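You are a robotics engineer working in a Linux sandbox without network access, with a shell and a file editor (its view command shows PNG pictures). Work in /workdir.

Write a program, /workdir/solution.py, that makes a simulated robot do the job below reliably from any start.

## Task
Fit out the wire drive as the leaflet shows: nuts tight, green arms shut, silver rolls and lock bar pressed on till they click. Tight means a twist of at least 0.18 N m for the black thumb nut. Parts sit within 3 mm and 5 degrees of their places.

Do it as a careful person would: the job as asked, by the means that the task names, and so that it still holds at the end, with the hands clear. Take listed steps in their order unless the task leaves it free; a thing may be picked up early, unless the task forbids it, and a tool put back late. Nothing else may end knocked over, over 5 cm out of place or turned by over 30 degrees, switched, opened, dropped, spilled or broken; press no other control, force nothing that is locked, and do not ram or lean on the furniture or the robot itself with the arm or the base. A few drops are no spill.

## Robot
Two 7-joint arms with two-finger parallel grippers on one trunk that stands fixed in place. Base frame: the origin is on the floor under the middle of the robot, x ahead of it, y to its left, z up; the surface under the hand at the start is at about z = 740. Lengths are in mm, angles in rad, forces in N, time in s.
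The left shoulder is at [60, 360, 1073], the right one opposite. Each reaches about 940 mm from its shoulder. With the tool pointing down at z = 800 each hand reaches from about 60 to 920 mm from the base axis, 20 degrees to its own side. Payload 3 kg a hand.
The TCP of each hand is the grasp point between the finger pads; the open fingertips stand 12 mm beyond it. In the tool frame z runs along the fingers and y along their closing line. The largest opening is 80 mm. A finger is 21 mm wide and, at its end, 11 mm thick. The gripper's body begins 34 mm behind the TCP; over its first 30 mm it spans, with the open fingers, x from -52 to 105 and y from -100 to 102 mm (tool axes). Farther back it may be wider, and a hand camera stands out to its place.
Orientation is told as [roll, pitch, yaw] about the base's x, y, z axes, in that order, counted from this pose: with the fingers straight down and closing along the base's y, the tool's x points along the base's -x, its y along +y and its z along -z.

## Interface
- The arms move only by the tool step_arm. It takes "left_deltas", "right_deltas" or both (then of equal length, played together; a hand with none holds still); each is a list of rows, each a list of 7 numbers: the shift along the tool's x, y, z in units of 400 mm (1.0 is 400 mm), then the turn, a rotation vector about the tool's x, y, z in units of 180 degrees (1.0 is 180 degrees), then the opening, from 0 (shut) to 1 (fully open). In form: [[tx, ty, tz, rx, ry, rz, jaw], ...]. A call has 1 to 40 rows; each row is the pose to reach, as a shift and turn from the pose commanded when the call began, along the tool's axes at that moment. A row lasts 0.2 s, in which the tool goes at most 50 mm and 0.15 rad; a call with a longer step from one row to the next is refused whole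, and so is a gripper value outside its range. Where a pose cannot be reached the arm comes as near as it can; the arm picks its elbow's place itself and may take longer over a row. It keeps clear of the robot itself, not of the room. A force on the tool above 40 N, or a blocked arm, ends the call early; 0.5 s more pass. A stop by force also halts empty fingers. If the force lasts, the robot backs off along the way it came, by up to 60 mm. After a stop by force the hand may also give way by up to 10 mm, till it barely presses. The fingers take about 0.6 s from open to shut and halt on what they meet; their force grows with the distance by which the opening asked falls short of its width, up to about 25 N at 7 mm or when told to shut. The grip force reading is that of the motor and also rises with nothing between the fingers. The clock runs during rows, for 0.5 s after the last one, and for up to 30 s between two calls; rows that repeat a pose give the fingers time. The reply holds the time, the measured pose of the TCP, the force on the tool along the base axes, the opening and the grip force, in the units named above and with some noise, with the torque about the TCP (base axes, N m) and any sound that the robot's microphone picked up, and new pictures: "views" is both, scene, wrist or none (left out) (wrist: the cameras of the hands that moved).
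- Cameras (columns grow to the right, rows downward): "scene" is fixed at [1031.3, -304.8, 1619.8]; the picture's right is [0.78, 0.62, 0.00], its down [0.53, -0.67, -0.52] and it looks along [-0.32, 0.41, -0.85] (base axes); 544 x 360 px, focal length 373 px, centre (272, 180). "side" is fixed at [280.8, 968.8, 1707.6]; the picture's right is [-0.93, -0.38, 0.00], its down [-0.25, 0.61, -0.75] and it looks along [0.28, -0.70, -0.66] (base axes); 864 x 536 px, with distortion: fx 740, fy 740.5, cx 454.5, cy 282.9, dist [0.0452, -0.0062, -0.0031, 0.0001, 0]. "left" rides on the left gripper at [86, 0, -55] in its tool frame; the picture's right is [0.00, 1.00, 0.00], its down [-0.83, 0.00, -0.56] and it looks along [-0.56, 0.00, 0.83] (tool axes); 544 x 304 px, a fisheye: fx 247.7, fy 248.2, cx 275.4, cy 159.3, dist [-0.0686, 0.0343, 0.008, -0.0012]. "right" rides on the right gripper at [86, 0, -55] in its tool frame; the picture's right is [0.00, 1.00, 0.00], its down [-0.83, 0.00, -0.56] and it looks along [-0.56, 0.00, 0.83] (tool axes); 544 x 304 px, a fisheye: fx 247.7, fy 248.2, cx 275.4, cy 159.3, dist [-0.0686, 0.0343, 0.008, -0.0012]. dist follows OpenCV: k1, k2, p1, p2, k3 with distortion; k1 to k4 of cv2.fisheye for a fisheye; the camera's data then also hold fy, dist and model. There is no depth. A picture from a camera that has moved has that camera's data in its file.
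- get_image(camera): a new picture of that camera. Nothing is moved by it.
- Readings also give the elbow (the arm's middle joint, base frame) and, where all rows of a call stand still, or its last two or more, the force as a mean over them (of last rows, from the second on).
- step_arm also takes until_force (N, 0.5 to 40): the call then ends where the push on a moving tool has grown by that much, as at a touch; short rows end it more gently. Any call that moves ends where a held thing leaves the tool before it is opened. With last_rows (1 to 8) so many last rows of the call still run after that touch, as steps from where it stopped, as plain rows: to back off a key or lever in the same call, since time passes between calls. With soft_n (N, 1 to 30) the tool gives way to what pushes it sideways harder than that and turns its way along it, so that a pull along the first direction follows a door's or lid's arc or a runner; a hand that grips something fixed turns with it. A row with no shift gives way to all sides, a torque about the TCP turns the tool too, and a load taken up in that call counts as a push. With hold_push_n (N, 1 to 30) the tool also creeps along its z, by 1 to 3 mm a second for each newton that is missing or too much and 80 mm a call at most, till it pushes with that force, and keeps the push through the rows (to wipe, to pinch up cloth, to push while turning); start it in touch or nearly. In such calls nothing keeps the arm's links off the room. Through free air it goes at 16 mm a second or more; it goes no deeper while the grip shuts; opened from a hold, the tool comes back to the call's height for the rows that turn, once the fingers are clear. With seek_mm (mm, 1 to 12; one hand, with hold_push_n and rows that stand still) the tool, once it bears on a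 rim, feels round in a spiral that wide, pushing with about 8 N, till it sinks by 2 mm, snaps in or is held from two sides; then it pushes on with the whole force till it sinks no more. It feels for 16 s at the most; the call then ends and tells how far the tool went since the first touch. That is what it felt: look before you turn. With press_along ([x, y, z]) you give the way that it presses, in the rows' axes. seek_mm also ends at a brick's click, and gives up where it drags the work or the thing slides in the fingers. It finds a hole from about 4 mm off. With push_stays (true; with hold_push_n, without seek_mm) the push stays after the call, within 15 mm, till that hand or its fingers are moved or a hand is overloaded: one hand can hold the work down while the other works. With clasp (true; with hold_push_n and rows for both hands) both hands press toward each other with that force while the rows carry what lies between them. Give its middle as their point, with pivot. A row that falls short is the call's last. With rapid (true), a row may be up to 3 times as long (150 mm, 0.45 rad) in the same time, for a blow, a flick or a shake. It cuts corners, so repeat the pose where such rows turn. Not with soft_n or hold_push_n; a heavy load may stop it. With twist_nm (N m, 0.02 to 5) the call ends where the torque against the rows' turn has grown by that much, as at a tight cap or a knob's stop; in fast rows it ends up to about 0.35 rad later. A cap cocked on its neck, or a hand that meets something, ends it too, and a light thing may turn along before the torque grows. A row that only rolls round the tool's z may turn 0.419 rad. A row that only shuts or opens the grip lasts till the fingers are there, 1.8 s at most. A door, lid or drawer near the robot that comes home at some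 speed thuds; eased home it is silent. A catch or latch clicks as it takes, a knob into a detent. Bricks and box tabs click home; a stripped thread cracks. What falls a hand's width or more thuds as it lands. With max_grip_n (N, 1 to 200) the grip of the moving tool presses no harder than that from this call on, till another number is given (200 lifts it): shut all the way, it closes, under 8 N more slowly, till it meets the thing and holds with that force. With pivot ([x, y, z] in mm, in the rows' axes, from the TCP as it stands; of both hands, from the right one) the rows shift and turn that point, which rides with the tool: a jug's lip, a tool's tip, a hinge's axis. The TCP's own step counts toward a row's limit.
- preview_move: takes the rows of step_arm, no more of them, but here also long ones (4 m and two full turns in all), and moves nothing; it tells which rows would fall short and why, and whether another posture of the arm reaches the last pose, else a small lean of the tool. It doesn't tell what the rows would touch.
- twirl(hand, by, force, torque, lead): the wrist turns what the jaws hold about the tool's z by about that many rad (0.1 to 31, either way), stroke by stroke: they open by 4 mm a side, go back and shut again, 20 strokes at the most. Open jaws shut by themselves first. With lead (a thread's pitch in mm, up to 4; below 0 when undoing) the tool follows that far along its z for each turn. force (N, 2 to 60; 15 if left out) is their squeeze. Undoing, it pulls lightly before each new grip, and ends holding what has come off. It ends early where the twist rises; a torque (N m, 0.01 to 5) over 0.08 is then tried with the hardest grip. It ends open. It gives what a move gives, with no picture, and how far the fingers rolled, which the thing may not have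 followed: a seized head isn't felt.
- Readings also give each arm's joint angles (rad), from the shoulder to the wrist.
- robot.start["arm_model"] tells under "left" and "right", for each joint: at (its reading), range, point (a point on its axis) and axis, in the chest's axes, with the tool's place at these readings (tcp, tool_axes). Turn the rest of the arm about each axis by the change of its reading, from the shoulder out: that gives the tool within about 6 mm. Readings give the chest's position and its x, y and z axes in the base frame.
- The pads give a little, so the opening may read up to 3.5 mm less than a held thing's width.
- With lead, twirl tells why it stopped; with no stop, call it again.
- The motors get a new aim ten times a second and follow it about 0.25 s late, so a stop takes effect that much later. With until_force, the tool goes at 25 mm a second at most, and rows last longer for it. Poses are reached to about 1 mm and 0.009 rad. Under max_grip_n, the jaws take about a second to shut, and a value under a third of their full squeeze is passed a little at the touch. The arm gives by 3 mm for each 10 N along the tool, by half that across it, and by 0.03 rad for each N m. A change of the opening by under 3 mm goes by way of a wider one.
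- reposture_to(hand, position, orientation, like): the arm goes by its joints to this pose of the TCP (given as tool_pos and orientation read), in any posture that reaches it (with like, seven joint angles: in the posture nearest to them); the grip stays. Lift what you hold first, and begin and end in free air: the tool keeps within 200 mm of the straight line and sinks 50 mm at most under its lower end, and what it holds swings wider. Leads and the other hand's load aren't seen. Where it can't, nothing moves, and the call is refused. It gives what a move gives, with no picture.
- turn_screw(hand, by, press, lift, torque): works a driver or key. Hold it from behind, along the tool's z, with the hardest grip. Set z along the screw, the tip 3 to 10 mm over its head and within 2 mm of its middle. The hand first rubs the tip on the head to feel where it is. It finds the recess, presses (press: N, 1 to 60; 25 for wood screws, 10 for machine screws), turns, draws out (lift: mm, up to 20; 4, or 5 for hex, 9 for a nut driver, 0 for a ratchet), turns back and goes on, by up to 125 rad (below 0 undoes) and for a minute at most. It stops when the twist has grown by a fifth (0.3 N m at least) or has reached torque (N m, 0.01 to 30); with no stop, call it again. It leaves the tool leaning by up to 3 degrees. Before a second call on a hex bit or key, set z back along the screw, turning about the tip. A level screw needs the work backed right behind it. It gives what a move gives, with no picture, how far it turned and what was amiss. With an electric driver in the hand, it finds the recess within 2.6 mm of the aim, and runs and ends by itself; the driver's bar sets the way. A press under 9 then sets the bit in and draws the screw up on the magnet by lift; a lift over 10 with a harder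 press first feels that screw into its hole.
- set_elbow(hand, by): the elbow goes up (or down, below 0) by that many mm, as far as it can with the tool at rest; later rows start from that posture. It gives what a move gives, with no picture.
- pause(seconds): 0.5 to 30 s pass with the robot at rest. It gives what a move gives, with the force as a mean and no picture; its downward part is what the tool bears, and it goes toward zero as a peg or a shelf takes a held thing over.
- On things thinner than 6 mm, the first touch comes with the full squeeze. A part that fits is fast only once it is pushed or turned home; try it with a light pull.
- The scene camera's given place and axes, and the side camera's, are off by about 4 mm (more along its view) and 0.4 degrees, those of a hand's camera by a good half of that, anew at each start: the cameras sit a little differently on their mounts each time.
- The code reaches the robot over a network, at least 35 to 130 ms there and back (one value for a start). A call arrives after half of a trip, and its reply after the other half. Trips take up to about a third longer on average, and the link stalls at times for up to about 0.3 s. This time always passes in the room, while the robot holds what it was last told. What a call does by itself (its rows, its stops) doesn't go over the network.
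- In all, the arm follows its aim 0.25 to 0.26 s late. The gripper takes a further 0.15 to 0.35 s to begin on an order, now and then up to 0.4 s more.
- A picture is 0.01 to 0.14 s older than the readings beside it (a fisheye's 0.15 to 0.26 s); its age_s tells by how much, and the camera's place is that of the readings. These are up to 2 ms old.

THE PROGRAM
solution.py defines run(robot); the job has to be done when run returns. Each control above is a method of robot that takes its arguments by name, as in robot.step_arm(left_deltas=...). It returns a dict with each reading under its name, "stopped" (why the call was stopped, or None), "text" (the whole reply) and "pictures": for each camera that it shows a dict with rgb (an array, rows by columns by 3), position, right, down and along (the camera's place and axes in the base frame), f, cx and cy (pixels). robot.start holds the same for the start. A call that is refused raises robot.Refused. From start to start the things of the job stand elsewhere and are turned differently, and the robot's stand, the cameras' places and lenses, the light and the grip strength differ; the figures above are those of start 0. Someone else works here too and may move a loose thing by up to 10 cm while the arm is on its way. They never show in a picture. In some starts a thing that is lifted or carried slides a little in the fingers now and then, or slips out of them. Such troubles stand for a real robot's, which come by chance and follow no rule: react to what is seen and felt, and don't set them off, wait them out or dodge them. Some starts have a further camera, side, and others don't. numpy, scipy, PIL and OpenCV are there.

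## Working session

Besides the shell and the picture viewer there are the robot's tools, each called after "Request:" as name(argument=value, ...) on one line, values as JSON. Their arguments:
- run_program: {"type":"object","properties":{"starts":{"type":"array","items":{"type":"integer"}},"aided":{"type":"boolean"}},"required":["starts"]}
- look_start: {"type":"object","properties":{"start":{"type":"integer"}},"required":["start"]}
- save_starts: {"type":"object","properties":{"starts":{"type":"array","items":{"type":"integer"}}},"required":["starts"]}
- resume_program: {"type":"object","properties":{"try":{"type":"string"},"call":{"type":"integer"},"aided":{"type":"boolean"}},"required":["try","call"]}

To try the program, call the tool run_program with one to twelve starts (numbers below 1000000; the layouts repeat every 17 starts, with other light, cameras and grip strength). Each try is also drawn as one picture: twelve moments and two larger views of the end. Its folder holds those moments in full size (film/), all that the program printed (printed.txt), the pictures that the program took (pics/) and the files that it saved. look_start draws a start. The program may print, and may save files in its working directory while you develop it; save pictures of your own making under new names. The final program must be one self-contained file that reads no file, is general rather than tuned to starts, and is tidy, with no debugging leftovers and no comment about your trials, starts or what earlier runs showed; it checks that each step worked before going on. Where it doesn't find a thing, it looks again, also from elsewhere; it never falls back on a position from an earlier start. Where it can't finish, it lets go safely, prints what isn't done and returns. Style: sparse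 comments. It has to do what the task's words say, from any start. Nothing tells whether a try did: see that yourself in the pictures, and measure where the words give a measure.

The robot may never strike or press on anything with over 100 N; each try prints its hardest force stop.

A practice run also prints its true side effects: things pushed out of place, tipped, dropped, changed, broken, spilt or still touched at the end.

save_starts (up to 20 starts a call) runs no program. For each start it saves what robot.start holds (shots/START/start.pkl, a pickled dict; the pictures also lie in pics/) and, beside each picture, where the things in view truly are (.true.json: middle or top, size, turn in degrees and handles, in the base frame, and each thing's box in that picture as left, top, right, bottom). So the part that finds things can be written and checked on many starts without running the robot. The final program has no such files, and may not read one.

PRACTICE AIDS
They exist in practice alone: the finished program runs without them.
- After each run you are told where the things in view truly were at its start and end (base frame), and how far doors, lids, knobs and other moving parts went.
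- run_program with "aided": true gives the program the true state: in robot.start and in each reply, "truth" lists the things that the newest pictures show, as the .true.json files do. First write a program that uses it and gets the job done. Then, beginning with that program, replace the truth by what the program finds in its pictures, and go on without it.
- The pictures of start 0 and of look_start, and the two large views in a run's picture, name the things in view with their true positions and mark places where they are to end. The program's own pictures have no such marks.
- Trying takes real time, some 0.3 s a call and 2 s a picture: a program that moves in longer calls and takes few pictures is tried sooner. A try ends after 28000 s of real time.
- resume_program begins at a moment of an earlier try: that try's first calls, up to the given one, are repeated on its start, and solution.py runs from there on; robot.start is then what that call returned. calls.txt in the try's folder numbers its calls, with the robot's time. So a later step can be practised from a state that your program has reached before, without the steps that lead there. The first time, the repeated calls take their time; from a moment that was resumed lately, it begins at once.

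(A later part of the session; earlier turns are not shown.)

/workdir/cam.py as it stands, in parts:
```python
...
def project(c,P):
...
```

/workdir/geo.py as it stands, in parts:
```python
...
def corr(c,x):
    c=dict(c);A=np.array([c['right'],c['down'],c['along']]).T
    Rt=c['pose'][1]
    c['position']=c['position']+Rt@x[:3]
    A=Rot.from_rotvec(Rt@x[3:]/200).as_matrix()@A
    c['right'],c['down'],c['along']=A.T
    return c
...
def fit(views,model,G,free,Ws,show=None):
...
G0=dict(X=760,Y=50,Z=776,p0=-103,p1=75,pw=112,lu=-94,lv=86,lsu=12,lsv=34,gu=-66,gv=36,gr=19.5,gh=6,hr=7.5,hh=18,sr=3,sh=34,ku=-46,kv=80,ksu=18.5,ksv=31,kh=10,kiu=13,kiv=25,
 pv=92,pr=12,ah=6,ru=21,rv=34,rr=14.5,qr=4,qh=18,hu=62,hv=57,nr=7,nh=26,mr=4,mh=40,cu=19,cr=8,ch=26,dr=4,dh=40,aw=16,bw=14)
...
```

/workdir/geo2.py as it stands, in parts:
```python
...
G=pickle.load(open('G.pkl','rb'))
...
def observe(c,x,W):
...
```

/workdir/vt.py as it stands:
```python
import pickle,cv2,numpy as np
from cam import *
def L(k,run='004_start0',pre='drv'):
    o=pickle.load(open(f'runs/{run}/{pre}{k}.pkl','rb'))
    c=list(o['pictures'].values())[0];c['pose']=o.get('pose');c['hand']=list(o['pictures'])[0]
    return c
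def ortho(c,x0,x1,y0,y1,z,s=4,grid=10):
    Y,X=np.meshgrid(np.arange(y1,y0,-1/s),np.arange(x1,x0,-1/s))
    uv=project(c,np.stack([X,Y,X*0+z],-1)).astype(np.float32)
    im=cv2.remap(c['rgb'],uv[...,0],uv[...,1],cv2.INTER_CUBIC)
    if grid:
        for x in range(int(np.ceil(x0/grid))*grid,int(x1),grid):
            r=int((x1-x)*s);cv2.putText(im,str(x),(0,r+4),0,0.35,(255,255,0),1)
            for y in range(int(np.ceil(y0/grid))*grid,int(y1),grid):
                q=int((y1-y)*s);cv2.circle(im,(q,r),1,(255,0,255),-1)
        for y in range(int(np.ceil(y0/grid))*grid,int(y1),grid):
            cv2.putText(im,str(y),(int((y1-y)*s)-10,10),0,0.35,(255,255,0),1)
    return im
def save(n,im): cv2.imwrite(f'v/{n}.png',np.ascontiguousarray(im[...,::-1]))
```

```bash
cd /workdir && cat > geo3.py <<'E'
from geo import *
exec(open('geo2.py').read().split('for i,c in zip')[0])
A0=np.array([[0,1,0],[-.8268,0,-.5626],[-.5626,0,.8268]])
for hand in ('left','right'):
  vs=[c for c in views if c['hand']==hand]
  x0=G['_l' if hand=='left' else '_r']
  obs=[]
  for c in vs:
    x=x0.copy()
    for W in (4,2):
        P,q,nr,w=observe(c,x,W)
        x=least_squares(lambda x:((project(corr(c,x),P)-q)*nr).sum(1)*w,x,loss='cauchy',f_scale=W/5).x
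    obs.append((P,q,nr,w))
  for mode in ('cam','tcp','tcp+f'):
    def res(x,split=False):
        r=[]
        for c,(P,q,nr,w) in zip(vs,obs):
            c=dict(c)
            if mode!='cam':
                p,R=c['pose'];c['position']=p+R@[86,0,-55];c['right'],c['down'],c['along']=A0@R.T
            if mode=='tcp+f':
                c['f']+=x[9];c['fy']+=x[10];c['cx']+=x[11];c['cy']+=x[12]
            r.append(((project(corr(c,x[:6]),P+x[6:9])-q)*nr).sum(1)*w)
        return r if split else np.r_[np.concatenate(r),x*.01]
    s=least_squares(res,np.r_[x0,np.zeros(7)],loss='cauchy',f_scale=.4)
    print(hand,mode,s.cost.round(1),s.x.round(2),[float(np.median(np.abs(r[o[3]>.5])).round(2)) for r,o in zip(res(s.x,True),obs)])
E
python3 geo3.py
```

```text
left cam 885.5 [ 1.55  1.42 -2.29 -0.46 -0.77 -0.78  0.11 -0.77 -0.08  0.    0.    0.
  0.  ] [0.23, 0.19, 0.28, 0.24, 0.25, 0.2, 0.26, 0.34, 0.39, 0.34, 0.41, 0.32, 0.29]
left tcp 879.2 [ 1.03  1.36 -1.98 -0.54 -0.58 -0.54  0.34  0.07  0.73  0.    0.    0.
  0.  ] [0.23, 0.22, 0.31, 0.23, 0.25, 0.2, 0.27, 0.32, 0.35, 0.39, 0.37, 0.27, 0.3]
left tcp+f 867.6 [ 1.29  1.36 -2.45 -0.27 -0.22 -0.35  0.33  0.07  0.67  0.83  0.48 -0.39
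 -0.35] [0.22, 0.22, 0.31, 0.22, 0.25, 0.2, 0.28, 0.3, 0.36, 0.4, 0.34, 0.27, 0.33]
right cam 281.2 [ 3.26 -1.01 -4.19  0.5  -0.62 -1.28 -0.48  0.23  0.91  0.    0.    0.
  0.  ] [0.25, 0.26, 0.25, 0.28]
right tcp 292.3 [ 2.94 -1.01 -3.7   0.56 -0.63 -0.99  0.24  0.18  0.38  0.    0.    0.
  0.  ] [0.3, 0.27, 0.24, 0.27]
right tcp+f 288.2 [ 2.38 -0.93 -3.81 -0.17 -0.48 -1.4   0.24  0.19  0.51 -0.18 -0.85  1.09
  0.31] [0.29, 0.26, 0.24, 0.27]
```

```bash
cd /workdir && cat > geo4.py <<'E'
from geo import *
A0=np.array([[0,1,0],[-.8268,0,-.5626],[-.5626,0,.8268]])
def LT(k,run='004_start0'):
    c=L(k,run);p,R=c['pose'];c['position']=p+R@[86,0,-55];c['right'],c['down'],c['along']=A0@R.T
    return c
if __name__=='__main__':
    G=pickle.load(open('G.pkl','rb'))
    G.update(kv=80,ksv=31,kiv=26,ksu=19,kiu=14,Z=780,_l=np.array([1.03,1.36,-1.98,-0.54,-0.58,-0.54]),_r=np.array([2.94,-1.01,-3.7,0.56,-0.63,-0.99]))
    views=[LT(k) for k in [0,1,2,3,4,5,6,7,8,9,10,11,12,19,20,21,22]]
    fit(views,drive,G,[k for k in G0]+['cal'],[3,2,2])
    pickle.dump(G,open('G2.pkl','wb'))
    def crop(c,P,h=45,z=7):
        u=project(c,P).astype(int);im=cv2.copyMakeBorder(c['rgb'],99,99,99,99,0)[u[1]+99-h:u[1]+99+h,u[0]+99-h:u[0]+99+h]
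        return cv2.resize(im,None,fx=z,fy=z,interpolation=cv2.INTER_LANCZOS4)[::-1,::-1]
    save('a',np.vstack([np.hstack([crop(LT(9),[694,86,800]),crop(LT(10),[780,65,800]),crop(LT(13),[633,138,752])]),np.hstack([crop(LT(14),[670,233,746]),crop(LT(16),[745,261,757]),crop(LT(15),[670,233,746])])]))
E
python3 geo4.py
```

```text
3 23870 0.239 [ 1.22  1.4  -2.08 -0.51 -0.57 -0.51] [ 2.94 -0.99 -4.28  0.65 -0.47 -0.97]
2 23755 0.219 [ 1.21  1.38 -2.1  -0.52 -0.56 -0.51] [ 2.91 -0.96 -4.29  0.68 -0.47 -0.98]
2 23774 0.215 [ 1.21  1.37 -2.1  -0.53 -0.56 -0.51] [ 2.89 -0.97 -4.3   0.68 -0.46 -0.98]
{'X': 760.24, 'Y': 50.05, 'Z': 779.81, 'p0': -105.01, 'p1': 79.17, 'pw': 114.44, 'lu': -94.94, 'lv': 88.28, 'lsu': 12.48, 'lsv': 34.52, 'gu': -65.58, 'gv': 35.9, 'gr': 19.57, 'gh': 6.4, 'hr': 7.64, 'hh': 17.75, 'sr': 2.83, 'sh': 32.03, 'ku': -45.15, 'kv': 80.05, 'ksu': 18.7, 'ksv': 30.49, 'kh': 9.17, 'kiu': 13.96, 'kiv': 26.15, 'pv': 91.87, 'pr': 11.97, 'ah': 5.7, 'ru': 22.07, 'rv': 35.1, 'rr': 14.97, 'qr': 3.87, 'qh': 18.93, 'hu': 61.0, 'hv': 57.2, 'nr': 7.76, 'nh': 23.58, 'mr': 4.3, 'mh': 35.56, 'cu': 18.81, 'cr': 7.86, 'ch': 23.89, 'dr': 4.23, 'dh': 37.54, 'aw': 16.01, 'bw': 13.75}
```

View /workdir/v/a.png

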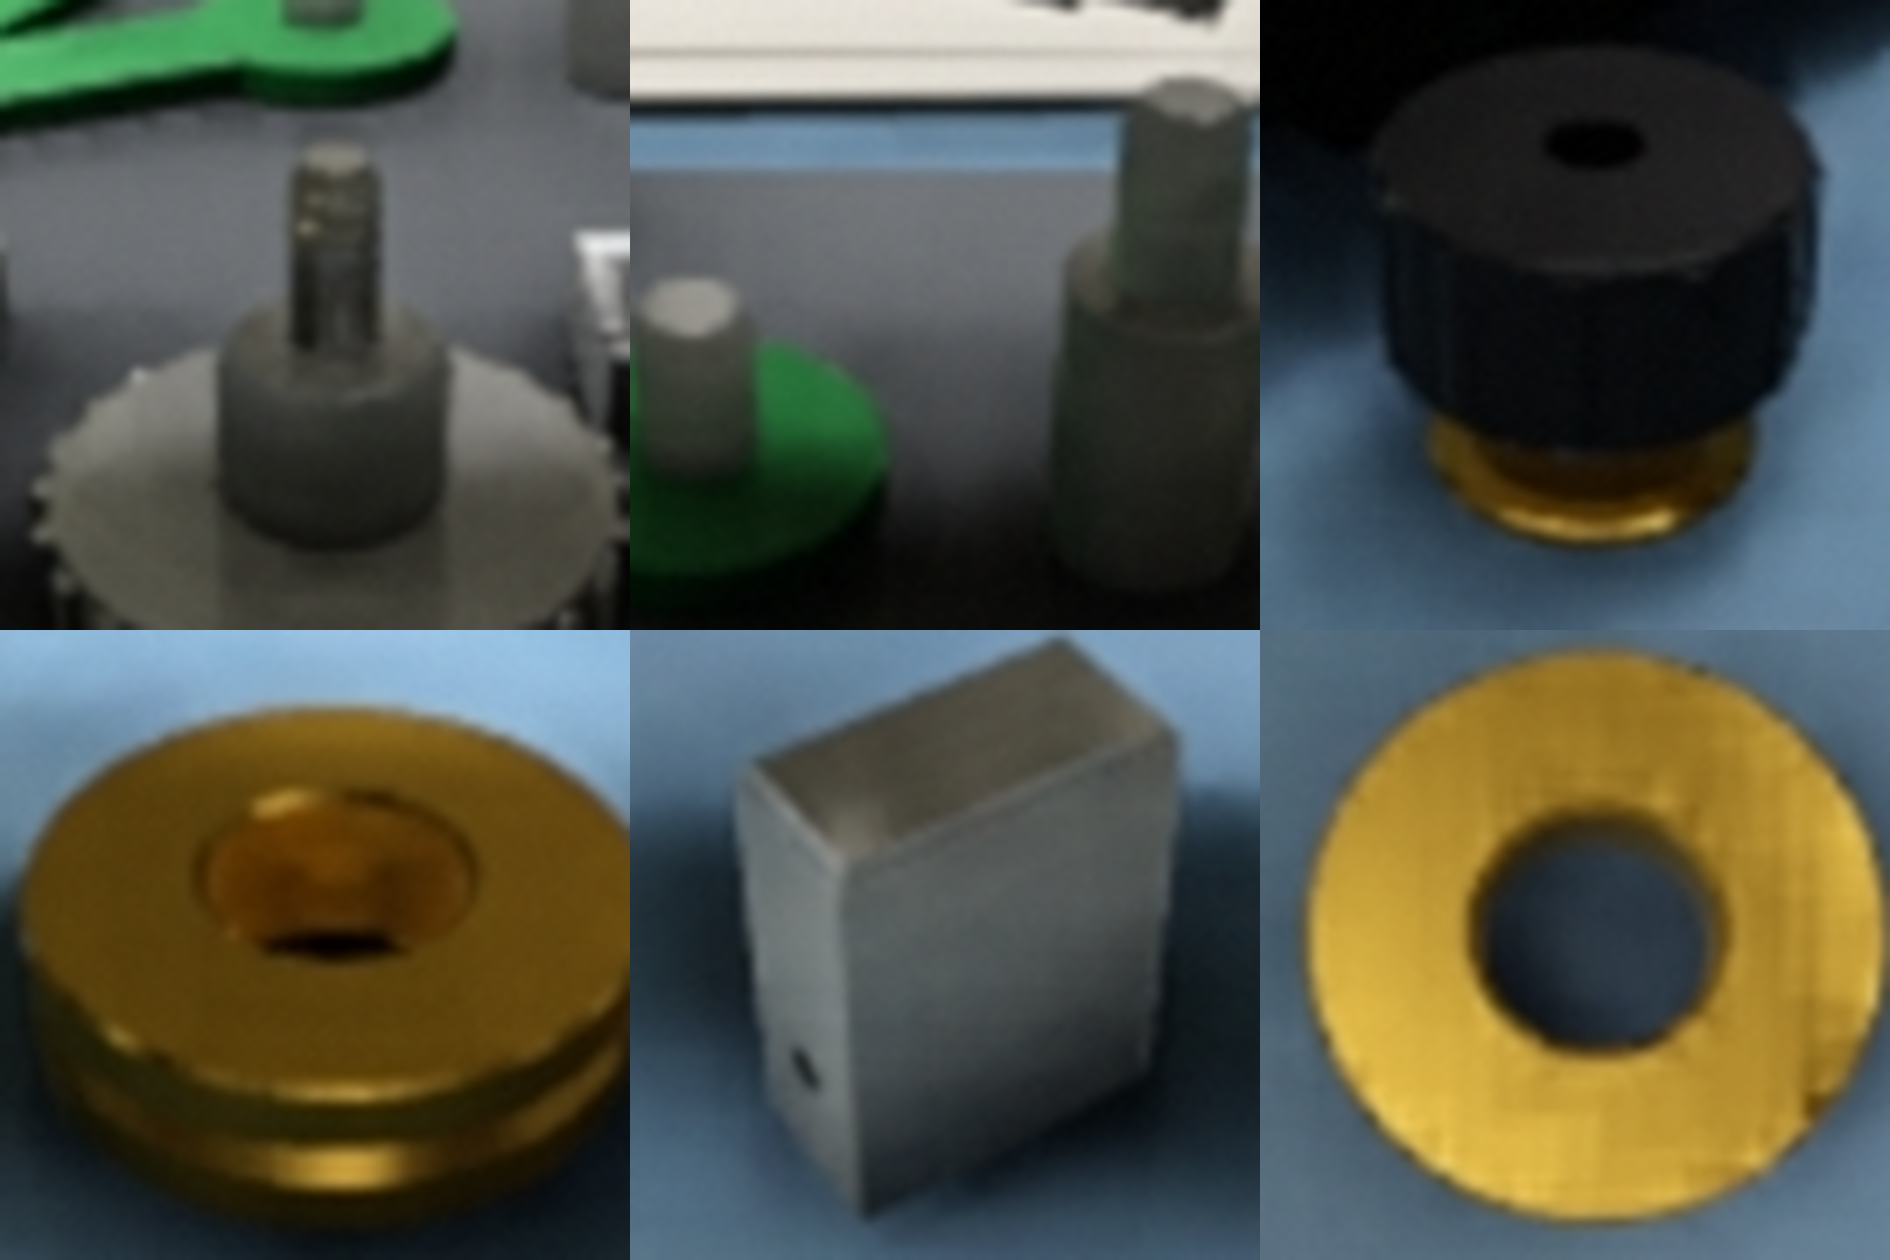

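```bash
cd /workdir && cat > lib1.py <<'E'
import numpy as np, cv2, pickle
from scipy.spatial.transform import Rotation as Rot
np.set_printoptions(precision=2,suppress=True,linewidth=200)
R0=np.diag([-1.,1,-1])
def ori(r,p,y): return Rot.from_euler('xyz',[r,p,y]).as_matrix()@R0
SKIP=('time_s','left_','right_','chest','left joints','right joints')
class Hand:
    def __init__(s,robot,name):
        s.r=robot;s.n=name;s.take(robot.start,'start')
        s.jaw=robot.start[name+'_opening'];s.k=0
    def take(s,o,tag=''):
        s.last=o;n=s.n
        s.p=np.array(o[n+'_tool_pos'],float);s.R=ori(*o[n+'_orientation'])
        if tag: print(f"{o['time_s']:.1f}",tag,s.p,o[n+'_orientation'],'F',o[n+'_wrist_force'],'T',o[n+'_ft_torque'],'o',o[n+'_opening'],o[n+'_gripper_force'],o['stopped'] or '',[l for l in o['text'].split('\n') if not l.startswith(SKIP)] or '')
        return o
    def go(s,p=None,R=None,jaw=None,step=40,hold=0,tag='',**kw):
        p=s.p if p is None else np.array(p,float);R=s.R if R is None else R
        s.jaw=s.jaw if jaw is None else jaw
        d=s.R.T@(p-s.p);w=Rot.from_matrix(s.R.T@R).as_rotvec()
        n=max(1,int(np.ceil(max(np.linalg.norm(d)/step,np.linalg.norm(w)/0.13))))
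        rows=[[*(d*k/n/400),*(w*k/n/np.pi),s.jaw/80] for k in range(1,n+1)]
        rows+= [rows[-1]]*hold
        return s.take(s.r.step_arm(**{s.n+'_deltas':[[float(x) for x in r] for r in rows]},**kw),tag)
    def by(s,dz,**kw): return s.go(s.p+[0,0,dz],**kw)
    def fine(s,p,R,tag='',n=3):
        for i in range(n):
            s.go(p,R,tag=tag)
            if np.linalg.norm(s.p-p)<.25: break
    def pic(s,name):
        o=s.go(hold=1,views='wrist')
        o['pose']=(s.p,s.R)
        pickle.dump(o,open(name+'.pkl','wb'))
        return o
    def truth(s,name):
        o=s.r.get_image(camera='scene')
        print('   truth',[(t['centre'],t.get('yaw'),t.get('tilt'),t.get('now')) for t in o['truth'] if name in t['name']])
    def pick(s,x,y,z,yaw,w,name):
        R=ori(0,0,yaw)
        s.go([s.p[0],s.p[1],max(s.p[2],860)])
        s.go([x,y,860],R,jaw=w+14)
        s.fine(np.array([x,y,z+30]),R)
        s.pic(name+'_pre')
        s.fine(np.array([x,y,z]),R,tag='down')
        s.go(jaw=0,hold=2,tag='grip')
        s.go([x,y,860],tag='lift')
        s.pic(name+'_held')
E
cat lib1.py > solution.py; cat >> solution.py <<'E'
def run(robot):
    L=Hand(robot,'left');Rr=Hand(robot,'right')
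    Rr.go([450,-450,1080])
    L.go([600,280,900])
    for i,(src,y) in enumerate([((670,233),86),((651,325),14)]):
        L.pick(*src,753.5,0,40,f'gold{i}')
        R=ori(0,0,-1.2 if i==0 else -np.pi/2)
        L.go([694.6,y,860],R,tag='over')
        L.fine(np.array([694.6,y,815]),R,tag='fine',n=4)
        L.pic(f'gold{i}_over')
        L.go([694.6,y,796],R,step=3,until_force=6,tag='ins')
        L.go(jaw=50,hold=2,tag='open')
        L.by(50,tag='up')
        L.truth('gold')
    L.pick(633,138,760,0,28,'nut0')
    R=ori(0,0,0)
    L.go([694.6,86,860],R)
    L.fine(np.array([694.6,86,836]),R,tag='fine',n=4)
    L.pic('nut0_over')
    L.go([694.6,86,815],R,step=3,until_force=4,tag='ins')
    L.truth('nut')
    for k in range(6):
        L.take(robot.twirl(hand='left',by=6.3,force=15,torque=0.25,lead=1.0),'twirl')
        L.truth('nut')
E
```

```text
(no output)
```

Request:
run_program(starts=[0], aided=true)

```text
start 0: the program ran to its end; ended at 235 s after 74 calls; force stops 1, the hardest at 40 N; side effects: none; picture: runs/005_start0/film.png
truly, at the start (base frame, mm): gold drive roll middle [670.0, 233.0, 746.0], turned -106.0 degrees; gold drive roll middle [651.0, 325.0, 746.0], turned -126.0 degrees; blue wire guide middle [817.0, 384.0, 757.0], turned -59.0 degrees; yellow wire guide middle [809.0, 328.0, 757.0], turned -64.0 degrees; white wire guide middle [745.0, 261.0, 757.0], turned -56.0 degrees; black thumb nut middle [633.0, 138.0, 752.0], turned -82.0 degrees; silver pressure roll middle [604.0, -101.0, 746.0], turned -110.0 degrees; black thumb nut middle [898.0, 238.0, 752.0], turned -95.0 degrees; silver pressure roll middle [640.0, -203.0, 746.0], turned -99.0 degrees; red lock bar middle [821.0, -116.0, 748.0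], turned -112.0 degrees; right pressure arm middle [789.0, -12.0, 787.0], turned to 45.0 degrees (shut 0.0, open 45.0); left pressure arm middle [789.0, 112.0, 787.0], turned to 45.0 degrees (shut 0.0, open 45.0)
truly, at the end (base frame, mm): gold drive roll middle [695.0, 86.0, 792.0], turned -174.0 degrees; gold drive roll middle [695.0, 14.0, 792.0], turned 144.0 degrees; blue wire guide middle [817.0, 384.0, 757.0], turned -59.0 degrees; yellow wire guide middle [809.0, 328.0, 757.0], turned -64.0 degrees; white wire guide middle [745.0, 261.0, 757.0], turned -56.0 degrees; black thumb nut middle [694.0, 86.0, 811.0], turned -84.0 degrees; silver pressure roll middle [604.0, -101.0, 746.0], turned -110.0 degrees; black thumb nut middle [898.0, 238.0, 752.0], turned -95.0 degrees; silver pressure roll middle [640.0, -203.0, 746.0], turned -99.0 degrees; red lock bar middle [821.0, -116.0, 748.0], turned -112.0 degrees; left pressure arm middle [789.0, 112.0, 787.0], turned to 45.0 degrees (shut 0.0, open 45.0); right pressure arm middle [789.0, -12.0, 787.0], turned to 45.0 degrees (shut 0.0, open 45.0); leaflet middle [1028.0, -37.0, 873.0], turned -88.0 degrees
truly, parts that move: right pressure arm turns from 0 (shut) to 45 (open) degrees: 45 at the start, 45 to 45 on the way, 45 at the end; left pressure arm turns from 0 (shut) to 45 (open) degrees: 45 at the start, 45 to 45 on the way, 45 at the end
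, -0.003, -0.003] F [-0.5, -0.4, -0.5] T [-0.01, -0.04, -0.01] o 27.2 25.1  ['stops so far: 1, the hardest at 40 N']
67.8 fine [694.7  85.9 836.2] [0.005, 0.004, -0.004] F [0.3, 0.4, -0.2] T [-0.01, -0.02, -0.01] o 27.2 25.1  ['stops so far: 1, the hardest at 40 N']
70.4 ins [695.2  84.7 829.1] [0.005, 0.004, -0.004] F [-0.3, 0.5, 0.0] T [-0.02, -0.02, 0.01] o 27.2 25.1 stopped in row 5 (left hand): the force on the tool changed by as much as was asked; the commanded pose now lies on the row's line, as far along as the tool got ['stops so far: 1, the hardest at 40 N', "stopped in row 5 (left hand): the force on the tool changed by as much as was asked; the commanded pose now lies on the row's line, as far along as the tool got"]
   truth [([696.0, 85.0, 822.0], -82.0, 0, None), ([898.0, 238.0, 752.0], -95.0, 0, None)]
89.9 twirl [694.7  86.  828.1] [0.0, 0.007, 3.121] F [-0.2, -0.7, -0.2] T [-0.01, 0.01, 0.0] o 41.8 0.0  ['stops so far: 1, the hardest at 40 N', 'fingers rolled: 6.301', 'strokes: 3']
   truth [([694.0, 86.0, 816.0], -81.0, 0, None), ([898.0, 238.0, 752.0], -95.0, 0, None)]
119.0 twirl [694.9  86.  827.4] [0.007, 0.005, 3.098] F [-0.7, -0.3, 0.9] T [0.01, 0.0, -0.03] o 41.8 0.0  ['stops so far: 1, the hardest at 40 N', 'fingers rolled: 6.301', 'strokes: 3']
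   truth [([694.0, 86.0, 815.0], -82.0, 0, None), ([898.0, 238.0, 752.0], -95.0, 0, None)]
148.1 twirl [694.2  85.9 826.5] [0.007, 0.004, 3.082] F [-0.5, 0.4, -0.5] T [0.02, 0.0, 0.02] o 41.8 0.1  ['stops so far: 1, the hardest at 40 N', 'fingers rolled: 6.301', 'strokes: 3']
   truth [([694.0, 86.0, 814.0], -83.0, 0, None), ([898.0, 238.0, 752.0], -95.0, 0, None)]
177.2 twirl [694.7  86.1 824.9] [0.014, 0.002, 3.063] F [-0.1, 1.1, -1.0] T [-0.01, 0.02, -0.03] o 41.8 0.0  ['stops so far: 1, the hardest at 40 N', 'fingers rolled: 6.301', 'strokes: 3']
   truth [([694.0, 86.0, 813.0], -83.0, 0, None), ([898.0, 238.0, 752.0], -95.0, 0, None)]
205.7 twirl [695.2  86.1 824.3] [0.019, 0.003, 3.044] F [0.3, -0.3, 0.3] T [0.03, -0.01, -0.02] o 41.8 0.1  ['stops so far: 1, the hardest at 40 N', 'fingers rolled: 6.301', 'strokes: 3']
   truth [([694.0, 86.0, 812.0], -83.0, 0, None), ([898.0, 238.0, 752.0], -95.0, 0, None)]
234.8 twirl [694.6  85.7 823.5] [0.026, 0.002, 3.023] F [-0.3, -0.6, -0.3] T [0.02, 0.01, -0.03] o 41.8 0.2  ['stops so far: 1, the hardest at 40 N', 'fingers rolled: 6.301', 'strokes: 3']
   truth [([694.0, 86.0, 811.0], -84.0, 0, None), ([898.0, 238.0, 752.0], -95.0, 0, None)]
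```

```bash
cd /workdir; cut -c1-260 runs/005_start0/printed.txt | sed "s/\['stops so far[^]]*\]//" | head -50
```

```text
0.0 start [ 523.1  293.9 1090.5] [0.0, 0.0, 0.0] F [0.1, -0.2, -0.7] T [-0.02, -0.01, 0.0] o 80.0 0.0  
0.0 start [ 617.5 -213.2 1080.4] [0.0, 0.0, 0.0] F [0.9, 0.5, -0.8] T [-0.01, -0.01, 0.0] o 80.0 0.1  
10.8 down [670.  233.2 755.1] [-0.004, 0.004, -0.005] F [0.1, 1.1, 0.4] T [-0.03, -0.02, -0.03] o 54.0 0.1 stopped in row 1 (left hand): the force on the tool passed its limit at 40 N (the readings are from after the stop); the commanded pose is now the measur
11.6 down [670.  233.3 755.2] [-0.002, -0.003, 0.003] F [0.4, 0.9, 1.5] T [-0.14, 0.0, -0.06] o 54.0 0.1  
12.3 down [669.9 233.1 754.9] [-0.007, -0.002, 0.005] F [1.7, 0.6, 5.1] T [-0.35, 0.02, 0.06] o 54.0 0.0  
13.9 grip [669.9 233.2 754.7] [-0.009, -0.002, 0.002] F [1.0, 0.6, 5.7] T [-0.43, 0.0, 0.05] o 38.7 24.9  
15.1 lift [670.2 231.  856.3] [0.005, 0.005, 0.0] F [0.0, 0.1, -2.0] T [-0.04, -0.01, 0.01] o 38.7 25.1  
18.7 over [693.7  85.9 858.6] [0.0, 0.004, -1.196] F [0.6, 0.3, -0.6] T [-0.06, 0.01, 0.05] o 38.7 24.7  
19.7 fine [694.3  85.8 816.5] [0.002, -0.005, -1.204] F [0.2, -0.1, 0.0] T [0.01, 0.0, 0.01] o 38.7 25.4  
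20.5 fine [695.1  86.8 814.6] [-0.003, 0.004, -1.205] F [-0.5, 0.2, -0.2] T [-0.03, 0.0, -0.06] o 38.7 25.3  
21.3 fine [694.5  86.1 815.3] [0.0, -0.004, -1.194] F [0.6, -0.1, -1.3] T [0.0, 0.02, 0.03] o 38.7 25.2  
22.0 fine [694.6  86.2 813.9] [-0.003, 0.005, -1.204] F [0.3, 0.1, -1.0] T [0.02, -0.02, 0.04] o 38.7 24.6  
25.3 ins [695.1  85.3 800.7] [0.0, -0.003, -1.202] F [0.6, 0.7, 0.3] T [-0.03, 0.02, -0.01] o 38.7 24.8 stopped in row 7 (left hand): the force on the tool changed by as much as was asked; the commanded pose now lies on the row's line, as far along as the tool
26.9 open [695.1  85.3 800.7] [0.0, -0.003, -1.204] F [-0.1, 0.3, -1.0] T [0.02, -0.01, -0.01] o 49.6 0.2  
27.8 up [694.4  86.3 850.9] [-0.002, -0.003, -1.204] F [-0.5, -1.1, -0.7] T [0.0, 0.03, 0.0] o 49.6 0.2  
   truth [([695.0, 86.0, 792.0], -174.0, 0, None), ([651.0, 325.0, 746.0], -126.0, 0, None)]
35.6 down [652.  325.6 752.6] [0.0, 0.006, -0.007] F [0.5, -0.2, 0.5] T [-0.03, -0.01, 0.01] o 53.5 0.0  
36.4 down [650.8 325.1 753.6] [-0.002, -0.007, 0.003] F [-0.6, 0.0, 1.0] T [-0.01, -0.03, 0.01] o 53.5 0.1  
38.0 grip [650.9 325.1 753.6] [-0.002, -0.007, 0.003] F [0.4, -0.3, 0.5] T [-0.01, 0.02, 0.03] o 38.3 24.5  
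39.1 lift [651.4 322.5 859.9] [-0.002, -0.005, 0.002] F [-0.1, -0.4, -1.8] T [0.03, 0.02, -0.02] o 38.3 24.8  
43.3 over [692.7  16.6 860. ] [-0.001, 0.002, -1.569] F [-0.3, 0.7, -1.3] T [-0.03, -0.02, 0.01] o 38.3 24.8  
44.3 fine [695.7  14.3 815.2] [0.0, -0.002, -1.567] F [-0.2, 0.3, -0.7] T [-0.03, 0.04, 0.0] o 38.3 24.9  
45.1 fine [694.6  14.2 814.6] [0.0, 0.0, -1.576] F [-0.1, 0.1, 0.4] T [-0.02, 0.0, -0.01] o 38.3 25.1  
45.9 fine [694.4  12.8 815.5] [-0.002, 0.0, -1.567] F [1.3, -0.1, -0.6] T [0.0, -0.02, 0.0] o 38.3 24.8  
46.7 fine [695.   14.4 815.1] [0.0, -0.002, -1.578] F [0.1, -0.5, -1.4] T [-0.02, -0.01, -0.03] o 38.3 24.8  
49.8 ins [694.7  13.  799.7] [-0.002, -0.002, -1.569] F [0.2, -0.3, -0.3] T [-0.01, 0.0, 0.0] o 38.3 24.9 stopped in row 7 (left hand): the force on the tool changed by as much as was asked; the commanded pose now lies on the row's line, as far along as the to
51.3 open [694.7  13.  799.7] [-0.002, -0.002, -1.569] F [0.3, -0.2, 0.3] T [0.03, -0.02, -0.01] o 49.8 0.1  
52.3 up [694.2  13.3 851.8] [-0.002, -0.002, -1.569] F [0.3, -0.3, -0.1] T [-0.06, 0.01, 0.03] o 49.8 0.0  
   truth [([695.0, 86.0, 792.0], -174.0, 0, None), ([695.0, 14.0, 792.0], 144.0, 0, None)]
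59.9 down [632.  138.1 761.5] [0.005, 0.004, -0.004] F [0.3, -0.5, 0.8] T [0.04, -0.03, 0.02] o 41.6 0.1  
60.7 down [632.9 137.8 759.7] [-0.002, -0.001, -0.004] F [0.5, 0.0, 0.3] T [0.0, 0.03, 0.03] o 41.6 0.1  
61.5 down [632.8 137.8 759.7] [-0.002, -0.002, 0.005] F [-0.2, -0.7, 0.2] T [-0.01, 0.02, 0.02] o 41.6 0.0  
63.1 grip [632.4 138.3 758.6] [-0.002, -0.002, 0.005] F [-0.8, -0.1, -0.6] T [0.0, 0.05, 0.01] o 27.2 24.3  
64.2 lift [633.1 137.4 859.2] [0.0, 0.0, 0.005] F [0.4, -0.3, -1.5] T [0.0, 0.06, -0.02] o 27.2 25.1  
67.0 fine [695.7  87.6 836.4] [-0.002, -0.003, -0.003] F [-0.5, -0.4, -0.5] T [-0.01, -0.04, -0.01] o 27.2 25.1  
67.8 fine [694.7  85.9 836.2] [0.005, 0.004, -0.004] F [0.3, 0.4, -0.2] T [-0.01, -0.02, -0.01] o 27.2 25.1  
70.4 ins [695.2  84.7 829.1] [0.005, 0.004, -0.004] F [-0.3, 0.5, 0.0] T [-0.02, -0.02, 0.01] o 27.2 25.1 stopped in row 5 (left hand): the force on the tool changed by as much as was asked; the commanded pose now lies on the row's line, as far along as the to
   truth [([696.0, 85.0, 822.0], -82.0, 0, None), ([898.0, 238.0, 752.0], -95.0, 0, None)]
89.9 twirl [694.7  86.  828.1] [0.0, 0.007, 3.121] F [-0.2, -0.7, -0.2] T [-0.01, 0.01, 0.0] o 41.8 0.0  
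   truth [([694.0, 86.0, 816.0], -81.0, 0, None), ([898.0, 238.0, 752.0], -95.0, 0, None)]
119.0 twirl [694.9  86.  827.4] [0.007, 0.005, 3.098] F [-0.7, -0.3, 0.9] T [0.01, 0.0, -0.03] o 41.8 0.0  
   truth [([694.0, 86.0, 815.0], -82.0, 0, None), ([898.0, 238.0, 752.0], -95.0, 0, None)]
148.1 twirl [694.2  85.9 826.5] [0.007, 0.004, 3.082] F [-0.5, 0.4, -0.5] T [0.02, 0.0, 0.02] o 41.8 0.1  
   truth [([694.0, 86.0, 814.0], -83.0, 0, None), ([898.0, 238.0, 752.0], -95.0, 0, None)]
177.2 twirl [694.7  86.1 824.9] [0.014, 0.002, 3.063] F [-0.1, 1.1, -1.0] T [-0.01, 0.02, -0.03] o 41.8 0.0  
   truth [([694.0, 86.0, 813.0], -83.0, 0, None), ([898.0, 238.0, 752.0], -95.0, 0, None)]
205.7 twirl [695.2  86.1 824.3] [0.019, 0.003, 3.044] F [0.3, -0.3, 0.3] T [0.03, -0.01, -0.02] o 41.8 0.1  
   truth [([694.0, 86.0, 812.0], -83.0, 0, None), ([898.0, 238.0, 752.0], -95.0, 0, None)]
234.8 twirl [694.6  85.7 823.5] [0.026, 0.002, 3.023] F [-0.3, -0.6, -0.3] T [0.02, 0.01, -0.03] o 41.8 0.2  
   truth [([694.0, 86.0, 811.0], -84.0, 0, None), ([898.0, 238.0, 752.0], -95.0, 0, None)]
```

```bash
cd /workdir && cat lib1.py > solution.py; cat >> solution.py <<'E'
def run(robot):
    L=Hand(robot,'left');Rr=Hand(robot,'right')
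    L.go([600,120,950],ori(0,0,0),jaw=40)
    Rr.go([500,-150,960],ori(0,0,0))
    Rr.go([600,-60,990],ori(0,0,np.pi/2))
    Rr.go([600,-20,985],ori(0.6,0,np.pi/2))
    Rr.pic('g0')
    L.go(R=ori(0,0,np.pi/2*.999)); Rr.pic('g1'); print(L.p,L.R)
    L.go(jaw=80,hold=2); Rr.pic('g2');L.pic('l80')
    L.go(jaw=0,hold=2); Rr.pic('g3');L.pic('l0')
    L.go(jaw=40,hold=2);L.pic('l40')
    Rr.go([500,-350,1000],ori(0,0,0))
    L.go([690,90,900],ori(0,0,0))
    def raw(d,w=(0,0,0),hold=0,**kw):
        p0=L.p;R0=L.R
        L.take(robot.step_arm(left_deltas=[[*(np.array(d)/400).tolist(),*(np.array(w)/np.pi).tolist(),.5]]*(1+hold),**kw))
        print(d,w,'moved',R0.T@(L.p-p0),Rot.from_matrix(R0.T@L.R).as_rotvec()*1000,'at',L.p)
    for k in range(2): raw([0,0,0])
    for k in range(4): raw([0.1,0,0])
    for k in range(4): raw([0.4,0,0])
    for k in range(4): raw([-0.4,0,0])
    for k in range(4): raw([0,1,0])
    for k in range(4): raw([0,0,3])
    for k in range(4): raw([0,0,-3],hold=5)
    for k in range(6): raw([0,0,30*(-1)**k])
    for k in range(4): raw([0,0,0],[0.002,0,0])
    for k in range(4): raw([0,0,0],[0,0,0.02])
    for k in range(4): raw([0,0,5],until_force=5)
    for k in range(4): raw([0.4,0,0],until_force=5)
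    for k in range(4): raw([0,0,0.02])
E
```

```text
(no output)
```

Request:
run_program(starts=[0], aided=true)

```text
start 0: the program ran to its end; ended at 76 s after 69 calls; force stops 0; side effects: none; picture: runs/006_start0/film.png
truly, at the start (base frame, mm): gold drive roll middle [670.0, 233.0, 746.0], turned -106.0 degrees; gold drive roll middle [651.0, 325.0, 746.0], turned -126.0 degrees; blue wire guide middle [817.0, 384.0, 757.0], turned -59.0 degrees; yellow wire guide middle [809.0, 328.0, 757.0], turned -64.0 degrees; white wire guide middle [745.0, 261.0, 757.0], turned -56.0 degrees; black thumb nut middle [633.0, 138.0, 752.0], turned -82.0 degrees; silver pressure roll middle [604.0, -101.0, 746.0], turned -110.0 degrees; black thumb nut middle [898.0, 238.0, 752.0], turned -95.0 degrees; silver pressure roll middle [640.0, -203.0, 746.0], turned -99.0 degrees; red lock bar middle [821.0, -116.0, 748.0], turned -112.0 degrees; right pressure arm middle [789.0, -12.0, 787.0], turned to 45.0 degrees (shut 0.0, open 45.0); left pressure arm middle [789.0, 112.0, 787.0], turned to 45.0 degrees (shut 0.0, open 45.0)
truly, at the end (base frame, mm): gold drive roll middle [670.0, 233.0, 746.0], turned -106.0 degrees; gold drive roll middle [651.0, 325.0, 746.0], turned -126.0 degrees; blue wire guide middle [817.0, 384.0, 757.0], turned -59.0 degrees; yellow wire guide middle [809.0, 328.0, 757.0], turned -64.0 degrees; white wire guide middle [745.0, 261.0, 757.0], turned -56.0 degrees; black thumb nut middle [633.0, 138.0, 752.0], turned -82.0 degrees; silver pressure roll middle [604.0, -101.0, 746.0], turned -110.0 degrees; black thumb nut middle [898.0, 238.0, 752.0], turned -95.0 degrees; silver pressure roll middle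 [640.0, -203.0, 746.0], turned -99.0 degrees; red lock bar middle [821.0, -116.0, 748.0], turned -112.0 degrees; left pressure arm middle [789.0, 112.0, 787.0], turned to 45.0 degrees (shut 0.0, open 45.0); right pressure arm middle [789.0, -12.0, 787.0], turned to 45.0 degrees (shut 0.0, open 45.0); leaflet middle [1028.0, -37.0, 873.0], turned -88.0 degrees
truly, parts that move: right pressure arm turns from 0 (shut) to 45 (open) degrees: 45 at the start, 45 to 45 on the way, 45 at the end; left pressure arm turns from 0 (shut) to 45 (open) degrees: 45 at the start, 45 to 45 on the way, 45 at the end
0.] at [689.4  94.1 889.2]
[0, 0, -3] (0, 0, 0) moved [ 0.09 -0.2  -3.1 ] [0. 0. 0.] at [689.3  93.9 892.3]
[0, 0, -3] (0, 0, 0) moved [-0.21  0.1  -3.  ] [0. 0. 0.] at [689.5  94.  895.3]
[0, 0, -3] (0, 0, 0) moved [-0.51  0.7  -3.3 ] [0. 0. 0.] at [690.   94.7 898.6]
[0, 0, -3] (0, 0, 0) moved [ 0.1 -1.5 -2.5] [0. 0. 0.] at [689.9  93.2 901.1]
[0, 0, 30] (0, 0, 0) moved [-0.11 -0.27 30.  ] [ 0. -2.  0.] at [690.1  92.9 871.1]
[0, 0, -30] (0, 0, 0) moved [ -0.04   0.77 -28.6 ] [-0.  2. -0.] at [690.   93.7 899.7]
[0, 0, 30] (0, 0, 0) moved [-0.31  0.63 29.4 ] [0. 0. 0.] at [690.4  94.3 870.3]
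[0, 0, -30] (0, 0, 0) moved [ -0.09   0.57 -29.2 ] [0. 0. 0.] at [690.4  94.9 899.5]
[0, 0, 30] (0, 0, 0) moved [-0.21 -0.57 28.3 ] [0. 0. 0.] at [690.7  94.3 871.2]
[0, 0, -30] (0, 0, 0) moved [  0.61   0.67 -29.5 ] [0. 0. 0.] at [690.   95.  900.7]
[0, 0, 0] [0.002, 0, 0] moved [-0.  -0.2 -0.4] [0. 0. 0.] at [690.   94.8 901.1]
[0, 0, 0] [0.002, 0, 0] moved [0. 0. 0.] [0. 0. 0.] at [690.   94.8 901.1]
[0, 0, 0] [0.002, 0, 0] moved [ 0.6 -0.8  1. ] [0. 0. 0.] at [689.4  94.  900.1]
[0, 0, 0] [0.002, 0, 0] moved [ 0.1  0.1 -0. ] [0. 0. 0.] at [689.3  94.1 900.1]
[0, 0, 0] [0, 0, 0.02] moved [-0.   0.1 -1.2] [13.06  0.14 19.  ] at [689.3  94.2 901.3]
[0, 0, 0] [0, 0, 0.02] moved [ 0.1 -0.1  0. ] [ 0.06  1.32 22.98] at [689.2  94.1 901.3]
[0, 0, 0] [0, 0, 0.02] moved [-0.1   0.01  0.1 ] [ 0.04  0.27 19.  ] at [689.3  94.1 901.2]
[0, 0, 0] [0, 0, 0.02] moved [ 0.01  0.1  -0.  ] [ 0.03  0.22 16.  ] at [689.3  94.2 901.2]
[0, 0, 5] (0, 0, 0) moved [ 0.09 -0.14  4.6 ] [0. 0. 0.] at [689.2  94.  896.6]
[0, 0, 5] (0, 0, 0) moved [-0.17  0.3   5.9 ] [0. 0. 0.] at [689.4  94.2 890.7]
[0, 0, 5] (0, 0, 0) moved [-0.22 -0.32  4.41] [ 0.   -2.    0.03] at [689.6  93.8 886.3]
[0, 0, 5] (0, 0, 0) moved [-0.2  -0.12  4.8 ] [0. 0. 0.] at [689.8  93.6 881.5]
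[0.4, 0, 0] (0, 0, 0) moved [0.11 0.09 0.1 ] [-0.    2.   -0.03] at [689.7  93.7 881.4]
[0.4, 0, 0] (0, 0, 0) moved [0.  0.  0.1] [0. 0. 0.] at [689.7  93.7 881.3]
[0.4, 0, 0] (0, 0, 0) moved [ 0.8  -0.06  0.2 ] [ 0.   -2.    0.03] at [688.9  93.7 881.1]
[0.4, 0, 0] (0, 0, 0) moved [ 0.1 -0.   0.2] [-0.    2.   -0.03] at [688.8  93.7 880.9]
[0, 0, 0.02] (0, 0, 0) moved [0. 0. 0.] [0. 0. 0.] at [688.8  93.7 880.9]
[0, 0, 0.02] (0, 0, 0) moved [0. 0. 0.] [0. 0. 0.] at [688.8  93.7 880.9]
[0, 0, 0.02] (0, 0, 0) moved [0. 0. 0.] [0. 0. 0.] at [688.8  93.7 880.9]
[0, 0, 0.02] (0, 0, 0) moved [0. 0. 0.] [0. 0. 0.] at [688.8  93.7 880.9]
```

```bash
cd /workdir && head -32 runs/006_start0/printed.txt | cut -c1-150; python3 -c "
from geo4 import *
import geo
G=pickle.load(open('G2.pkl','rb'))
def LL(n):
    o=pickle.load(open(f'runs/006_start0/{n}.pkl','rb'));h=list(o['pictures'])[0];c=o['pictures'][h];c['pose']=o['pose'];c['hand']=h
    p,R=c['pose'];c['position']=p+R@[86,0,-55];c['right'],c['down'],c['along']=A0@R.T
    return corr(c,G['_l' if h=='left' else '_r'])
def rect(c,x):
    p,R=c['pose'];s=4
    Y,Z=np.meshgrid(np.arange(-110,110,1/s),np.arange(-50,30,1/s))
    uv=project(c,p+np.stack([Y*0+x,Y,Z],-1)@R.T).astype(np.float32)
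    im=cv2.remap(c['rgb'],uv[...,0],uv[...,1],cv2.INTER_CUBIC)
    for y in range(-100,110,10):
        cv2.putText(im,str(y),((y+110)*s-8,10),0,.33,(255,255,0))
        for z in range(-40,30,10): cv2.circle(im,((y+110)*s,(z+50)*s),1,(255,0,255),-1);cv2.putText(im,str(z),(0,(z+50)*s+4),0,.33,(255,255,0))
    return im
a=np.vstack([rect(LL(n),10.5) for n in ('l80','l40','l0')])
b=np.vstack([cv2.resize(LL(n)['rgb'][::-1,::-1],(858,480)) for n in ('g0','g2')])
save('a',np.hstack([a,b]))
"
```

```text
0.0 start [ 523.1  293.9 1090.5] [0.0, 0.0, 0.0] F [0.1, -0.2, -0.7] T [-0.02, -0.01, 0.0] o 80.0 0.0  
0.0 start [ 617.5 -213.2 1080.4] [0.0, 0.0, 0.0] F [0.9, 0.5, -0.8] T [-0.01, -0.01, 0.0] o 80.0 0.1  
[600.  120.2 949.6] [[-0. -1. -0.]
 [-1.  0. -0.]
 [ 0.  0. -1.]]
[0, 0, 0] (0, 0, 0) moved [0.7 0.8 0.1] [ 2.99  1.   -4.  ] at [689.5  89.2 901.5]
[0, 0, 0] (0, 0, 0) moved [0. 0. 0.] [0. 0. 0.] at [689.5  89.2 901.5]
[0.1, 0, 0] (0, 0, 0) moved [-0.3 -0.3  1.1] [0. 0. 0.] at [689.8  88.9 900.4]
[0.1, 0, 0] (0, 0, 0) moved [-0.  -0.  -0.1] [0. 0. 0.] at [689.8  88.9 900.5]
[0.1, 0, 0] (0, 0, 0) moved [0. 0. 0.] [0. 0. 0.] at [689.8  88.9 900.5]
[0.1, 0, 0] (0, 0, 0) moved [ 1.   1.  -0.7] [0. 0. 0.] at [688.8  89.9 901.2]
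[0.4, 0, 0] (0, 0, 0) moved [-0.1 -0.   0. ] [0. 0. 0.] at [688.9  89.9 901.2]
[0.4, 0, 0] (0, 0, 0) moved [ 0.1  0.  -0. ] [0. 0. 0.] at [688.8  89.9 901.2]
[0.4, 0, 0] (0, 0, 0) moved [-0.1 -0.  -0.1] [0. 0. 0.] at [688.9  89.9 901.3]
[0.4, 0, 0] (0, 0, 0) moved [ 0.9 -0.7 -0.2] [0. 0. 0.] at [688.   89.2 901.5]
[-0.4, 0, 0] (0, 0, 0) moved [-0.8  0.7  1. ] [0. 0. 0.] at [688.8  89.9 900.5]
[-0.4, 0, 0] (0, 0, 0) moved [ 0.1  0.  -0. ] [0. 0. 0.] at [688.7  89.9 900.5]
[-0.4, 0, 0] (0, 0, 0) moved [-0.6  0.7  0. ] [0. 0. 0.] at [689.3  90.6 900.5]
[-0.4, 0, 0] (0, 0, 0) moved [-0.9 -0.9  0. ] [0. 0. 0.] at [690.2  89.7 900.5]
[0, 1, 0] (0, 0, 0) moved [-0.   1.5  0.2] [0. 0. 0.] at [690.2  91.2 900.3]
[0, 1, 0] (0, 0, 0) moved [0. 0. 0.] [0. 0. 0.] at [690.2  91.2 900.3]
[0, 1, 0] (0, 0, 0) moved [-0.1  1.5 -0.2] [0. 0. 0.] at [690.3  92.7 900.5]
[0, 1, 0] (0, 0, 0) moved [ 0.79  1.4  -0.9 ] [0. 0. 0.] at [689.5  94.1 901.4]
[0, 0, 3] (0, 0, 0) moved [-0.59  0.7   3.5 ] [0. 0. 0.] at [690.1  94.8 897.9]
[0, 0, 3] (0, 0, 0) moved [ 0.91 -0.7   2.4 ] [0. 0. 0.] at [689.2  94.1 895.5]
[0, 0, 3] (0, 0, 0) moved [0.01 0.   2.8 ] [0. 0. 0.] at [689.2  94.1 892.7]
[0, 0, 3] (0, 0, 0) moved [-0.19  0.    3.5 ] [0. 0. 0.] at [689.4  94.1 889.2]
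[0, 0, -3] (0, 0, 0) moved [ 0.09 -0.2  -3.1 ] [0. 0. 0.] at [689.3  93.9 892.3]
[0, 0, -3] (0, 0, 0) moved [-0.21  0.1  -3.  ] [0. 0. 0.] at [689.5  94.  895.3]
[0, 0, -3] (0, 0, 0) moved [-0.51  0.7  -3.3 ] [0. 0. 0.] at [690.   94.7 898.6]
[0, 0, -3] (0, 0, 0) moved [ 0.1 -1.5 -2.5] [0. 0. 0.] at [689.9  93.2 901.1]
[0, 0, 30] (0, 0, 0) moved [-0.11 -0.27 30.  ] [ 0. -2.  0.] at [690.1  92.9 871.1]
```

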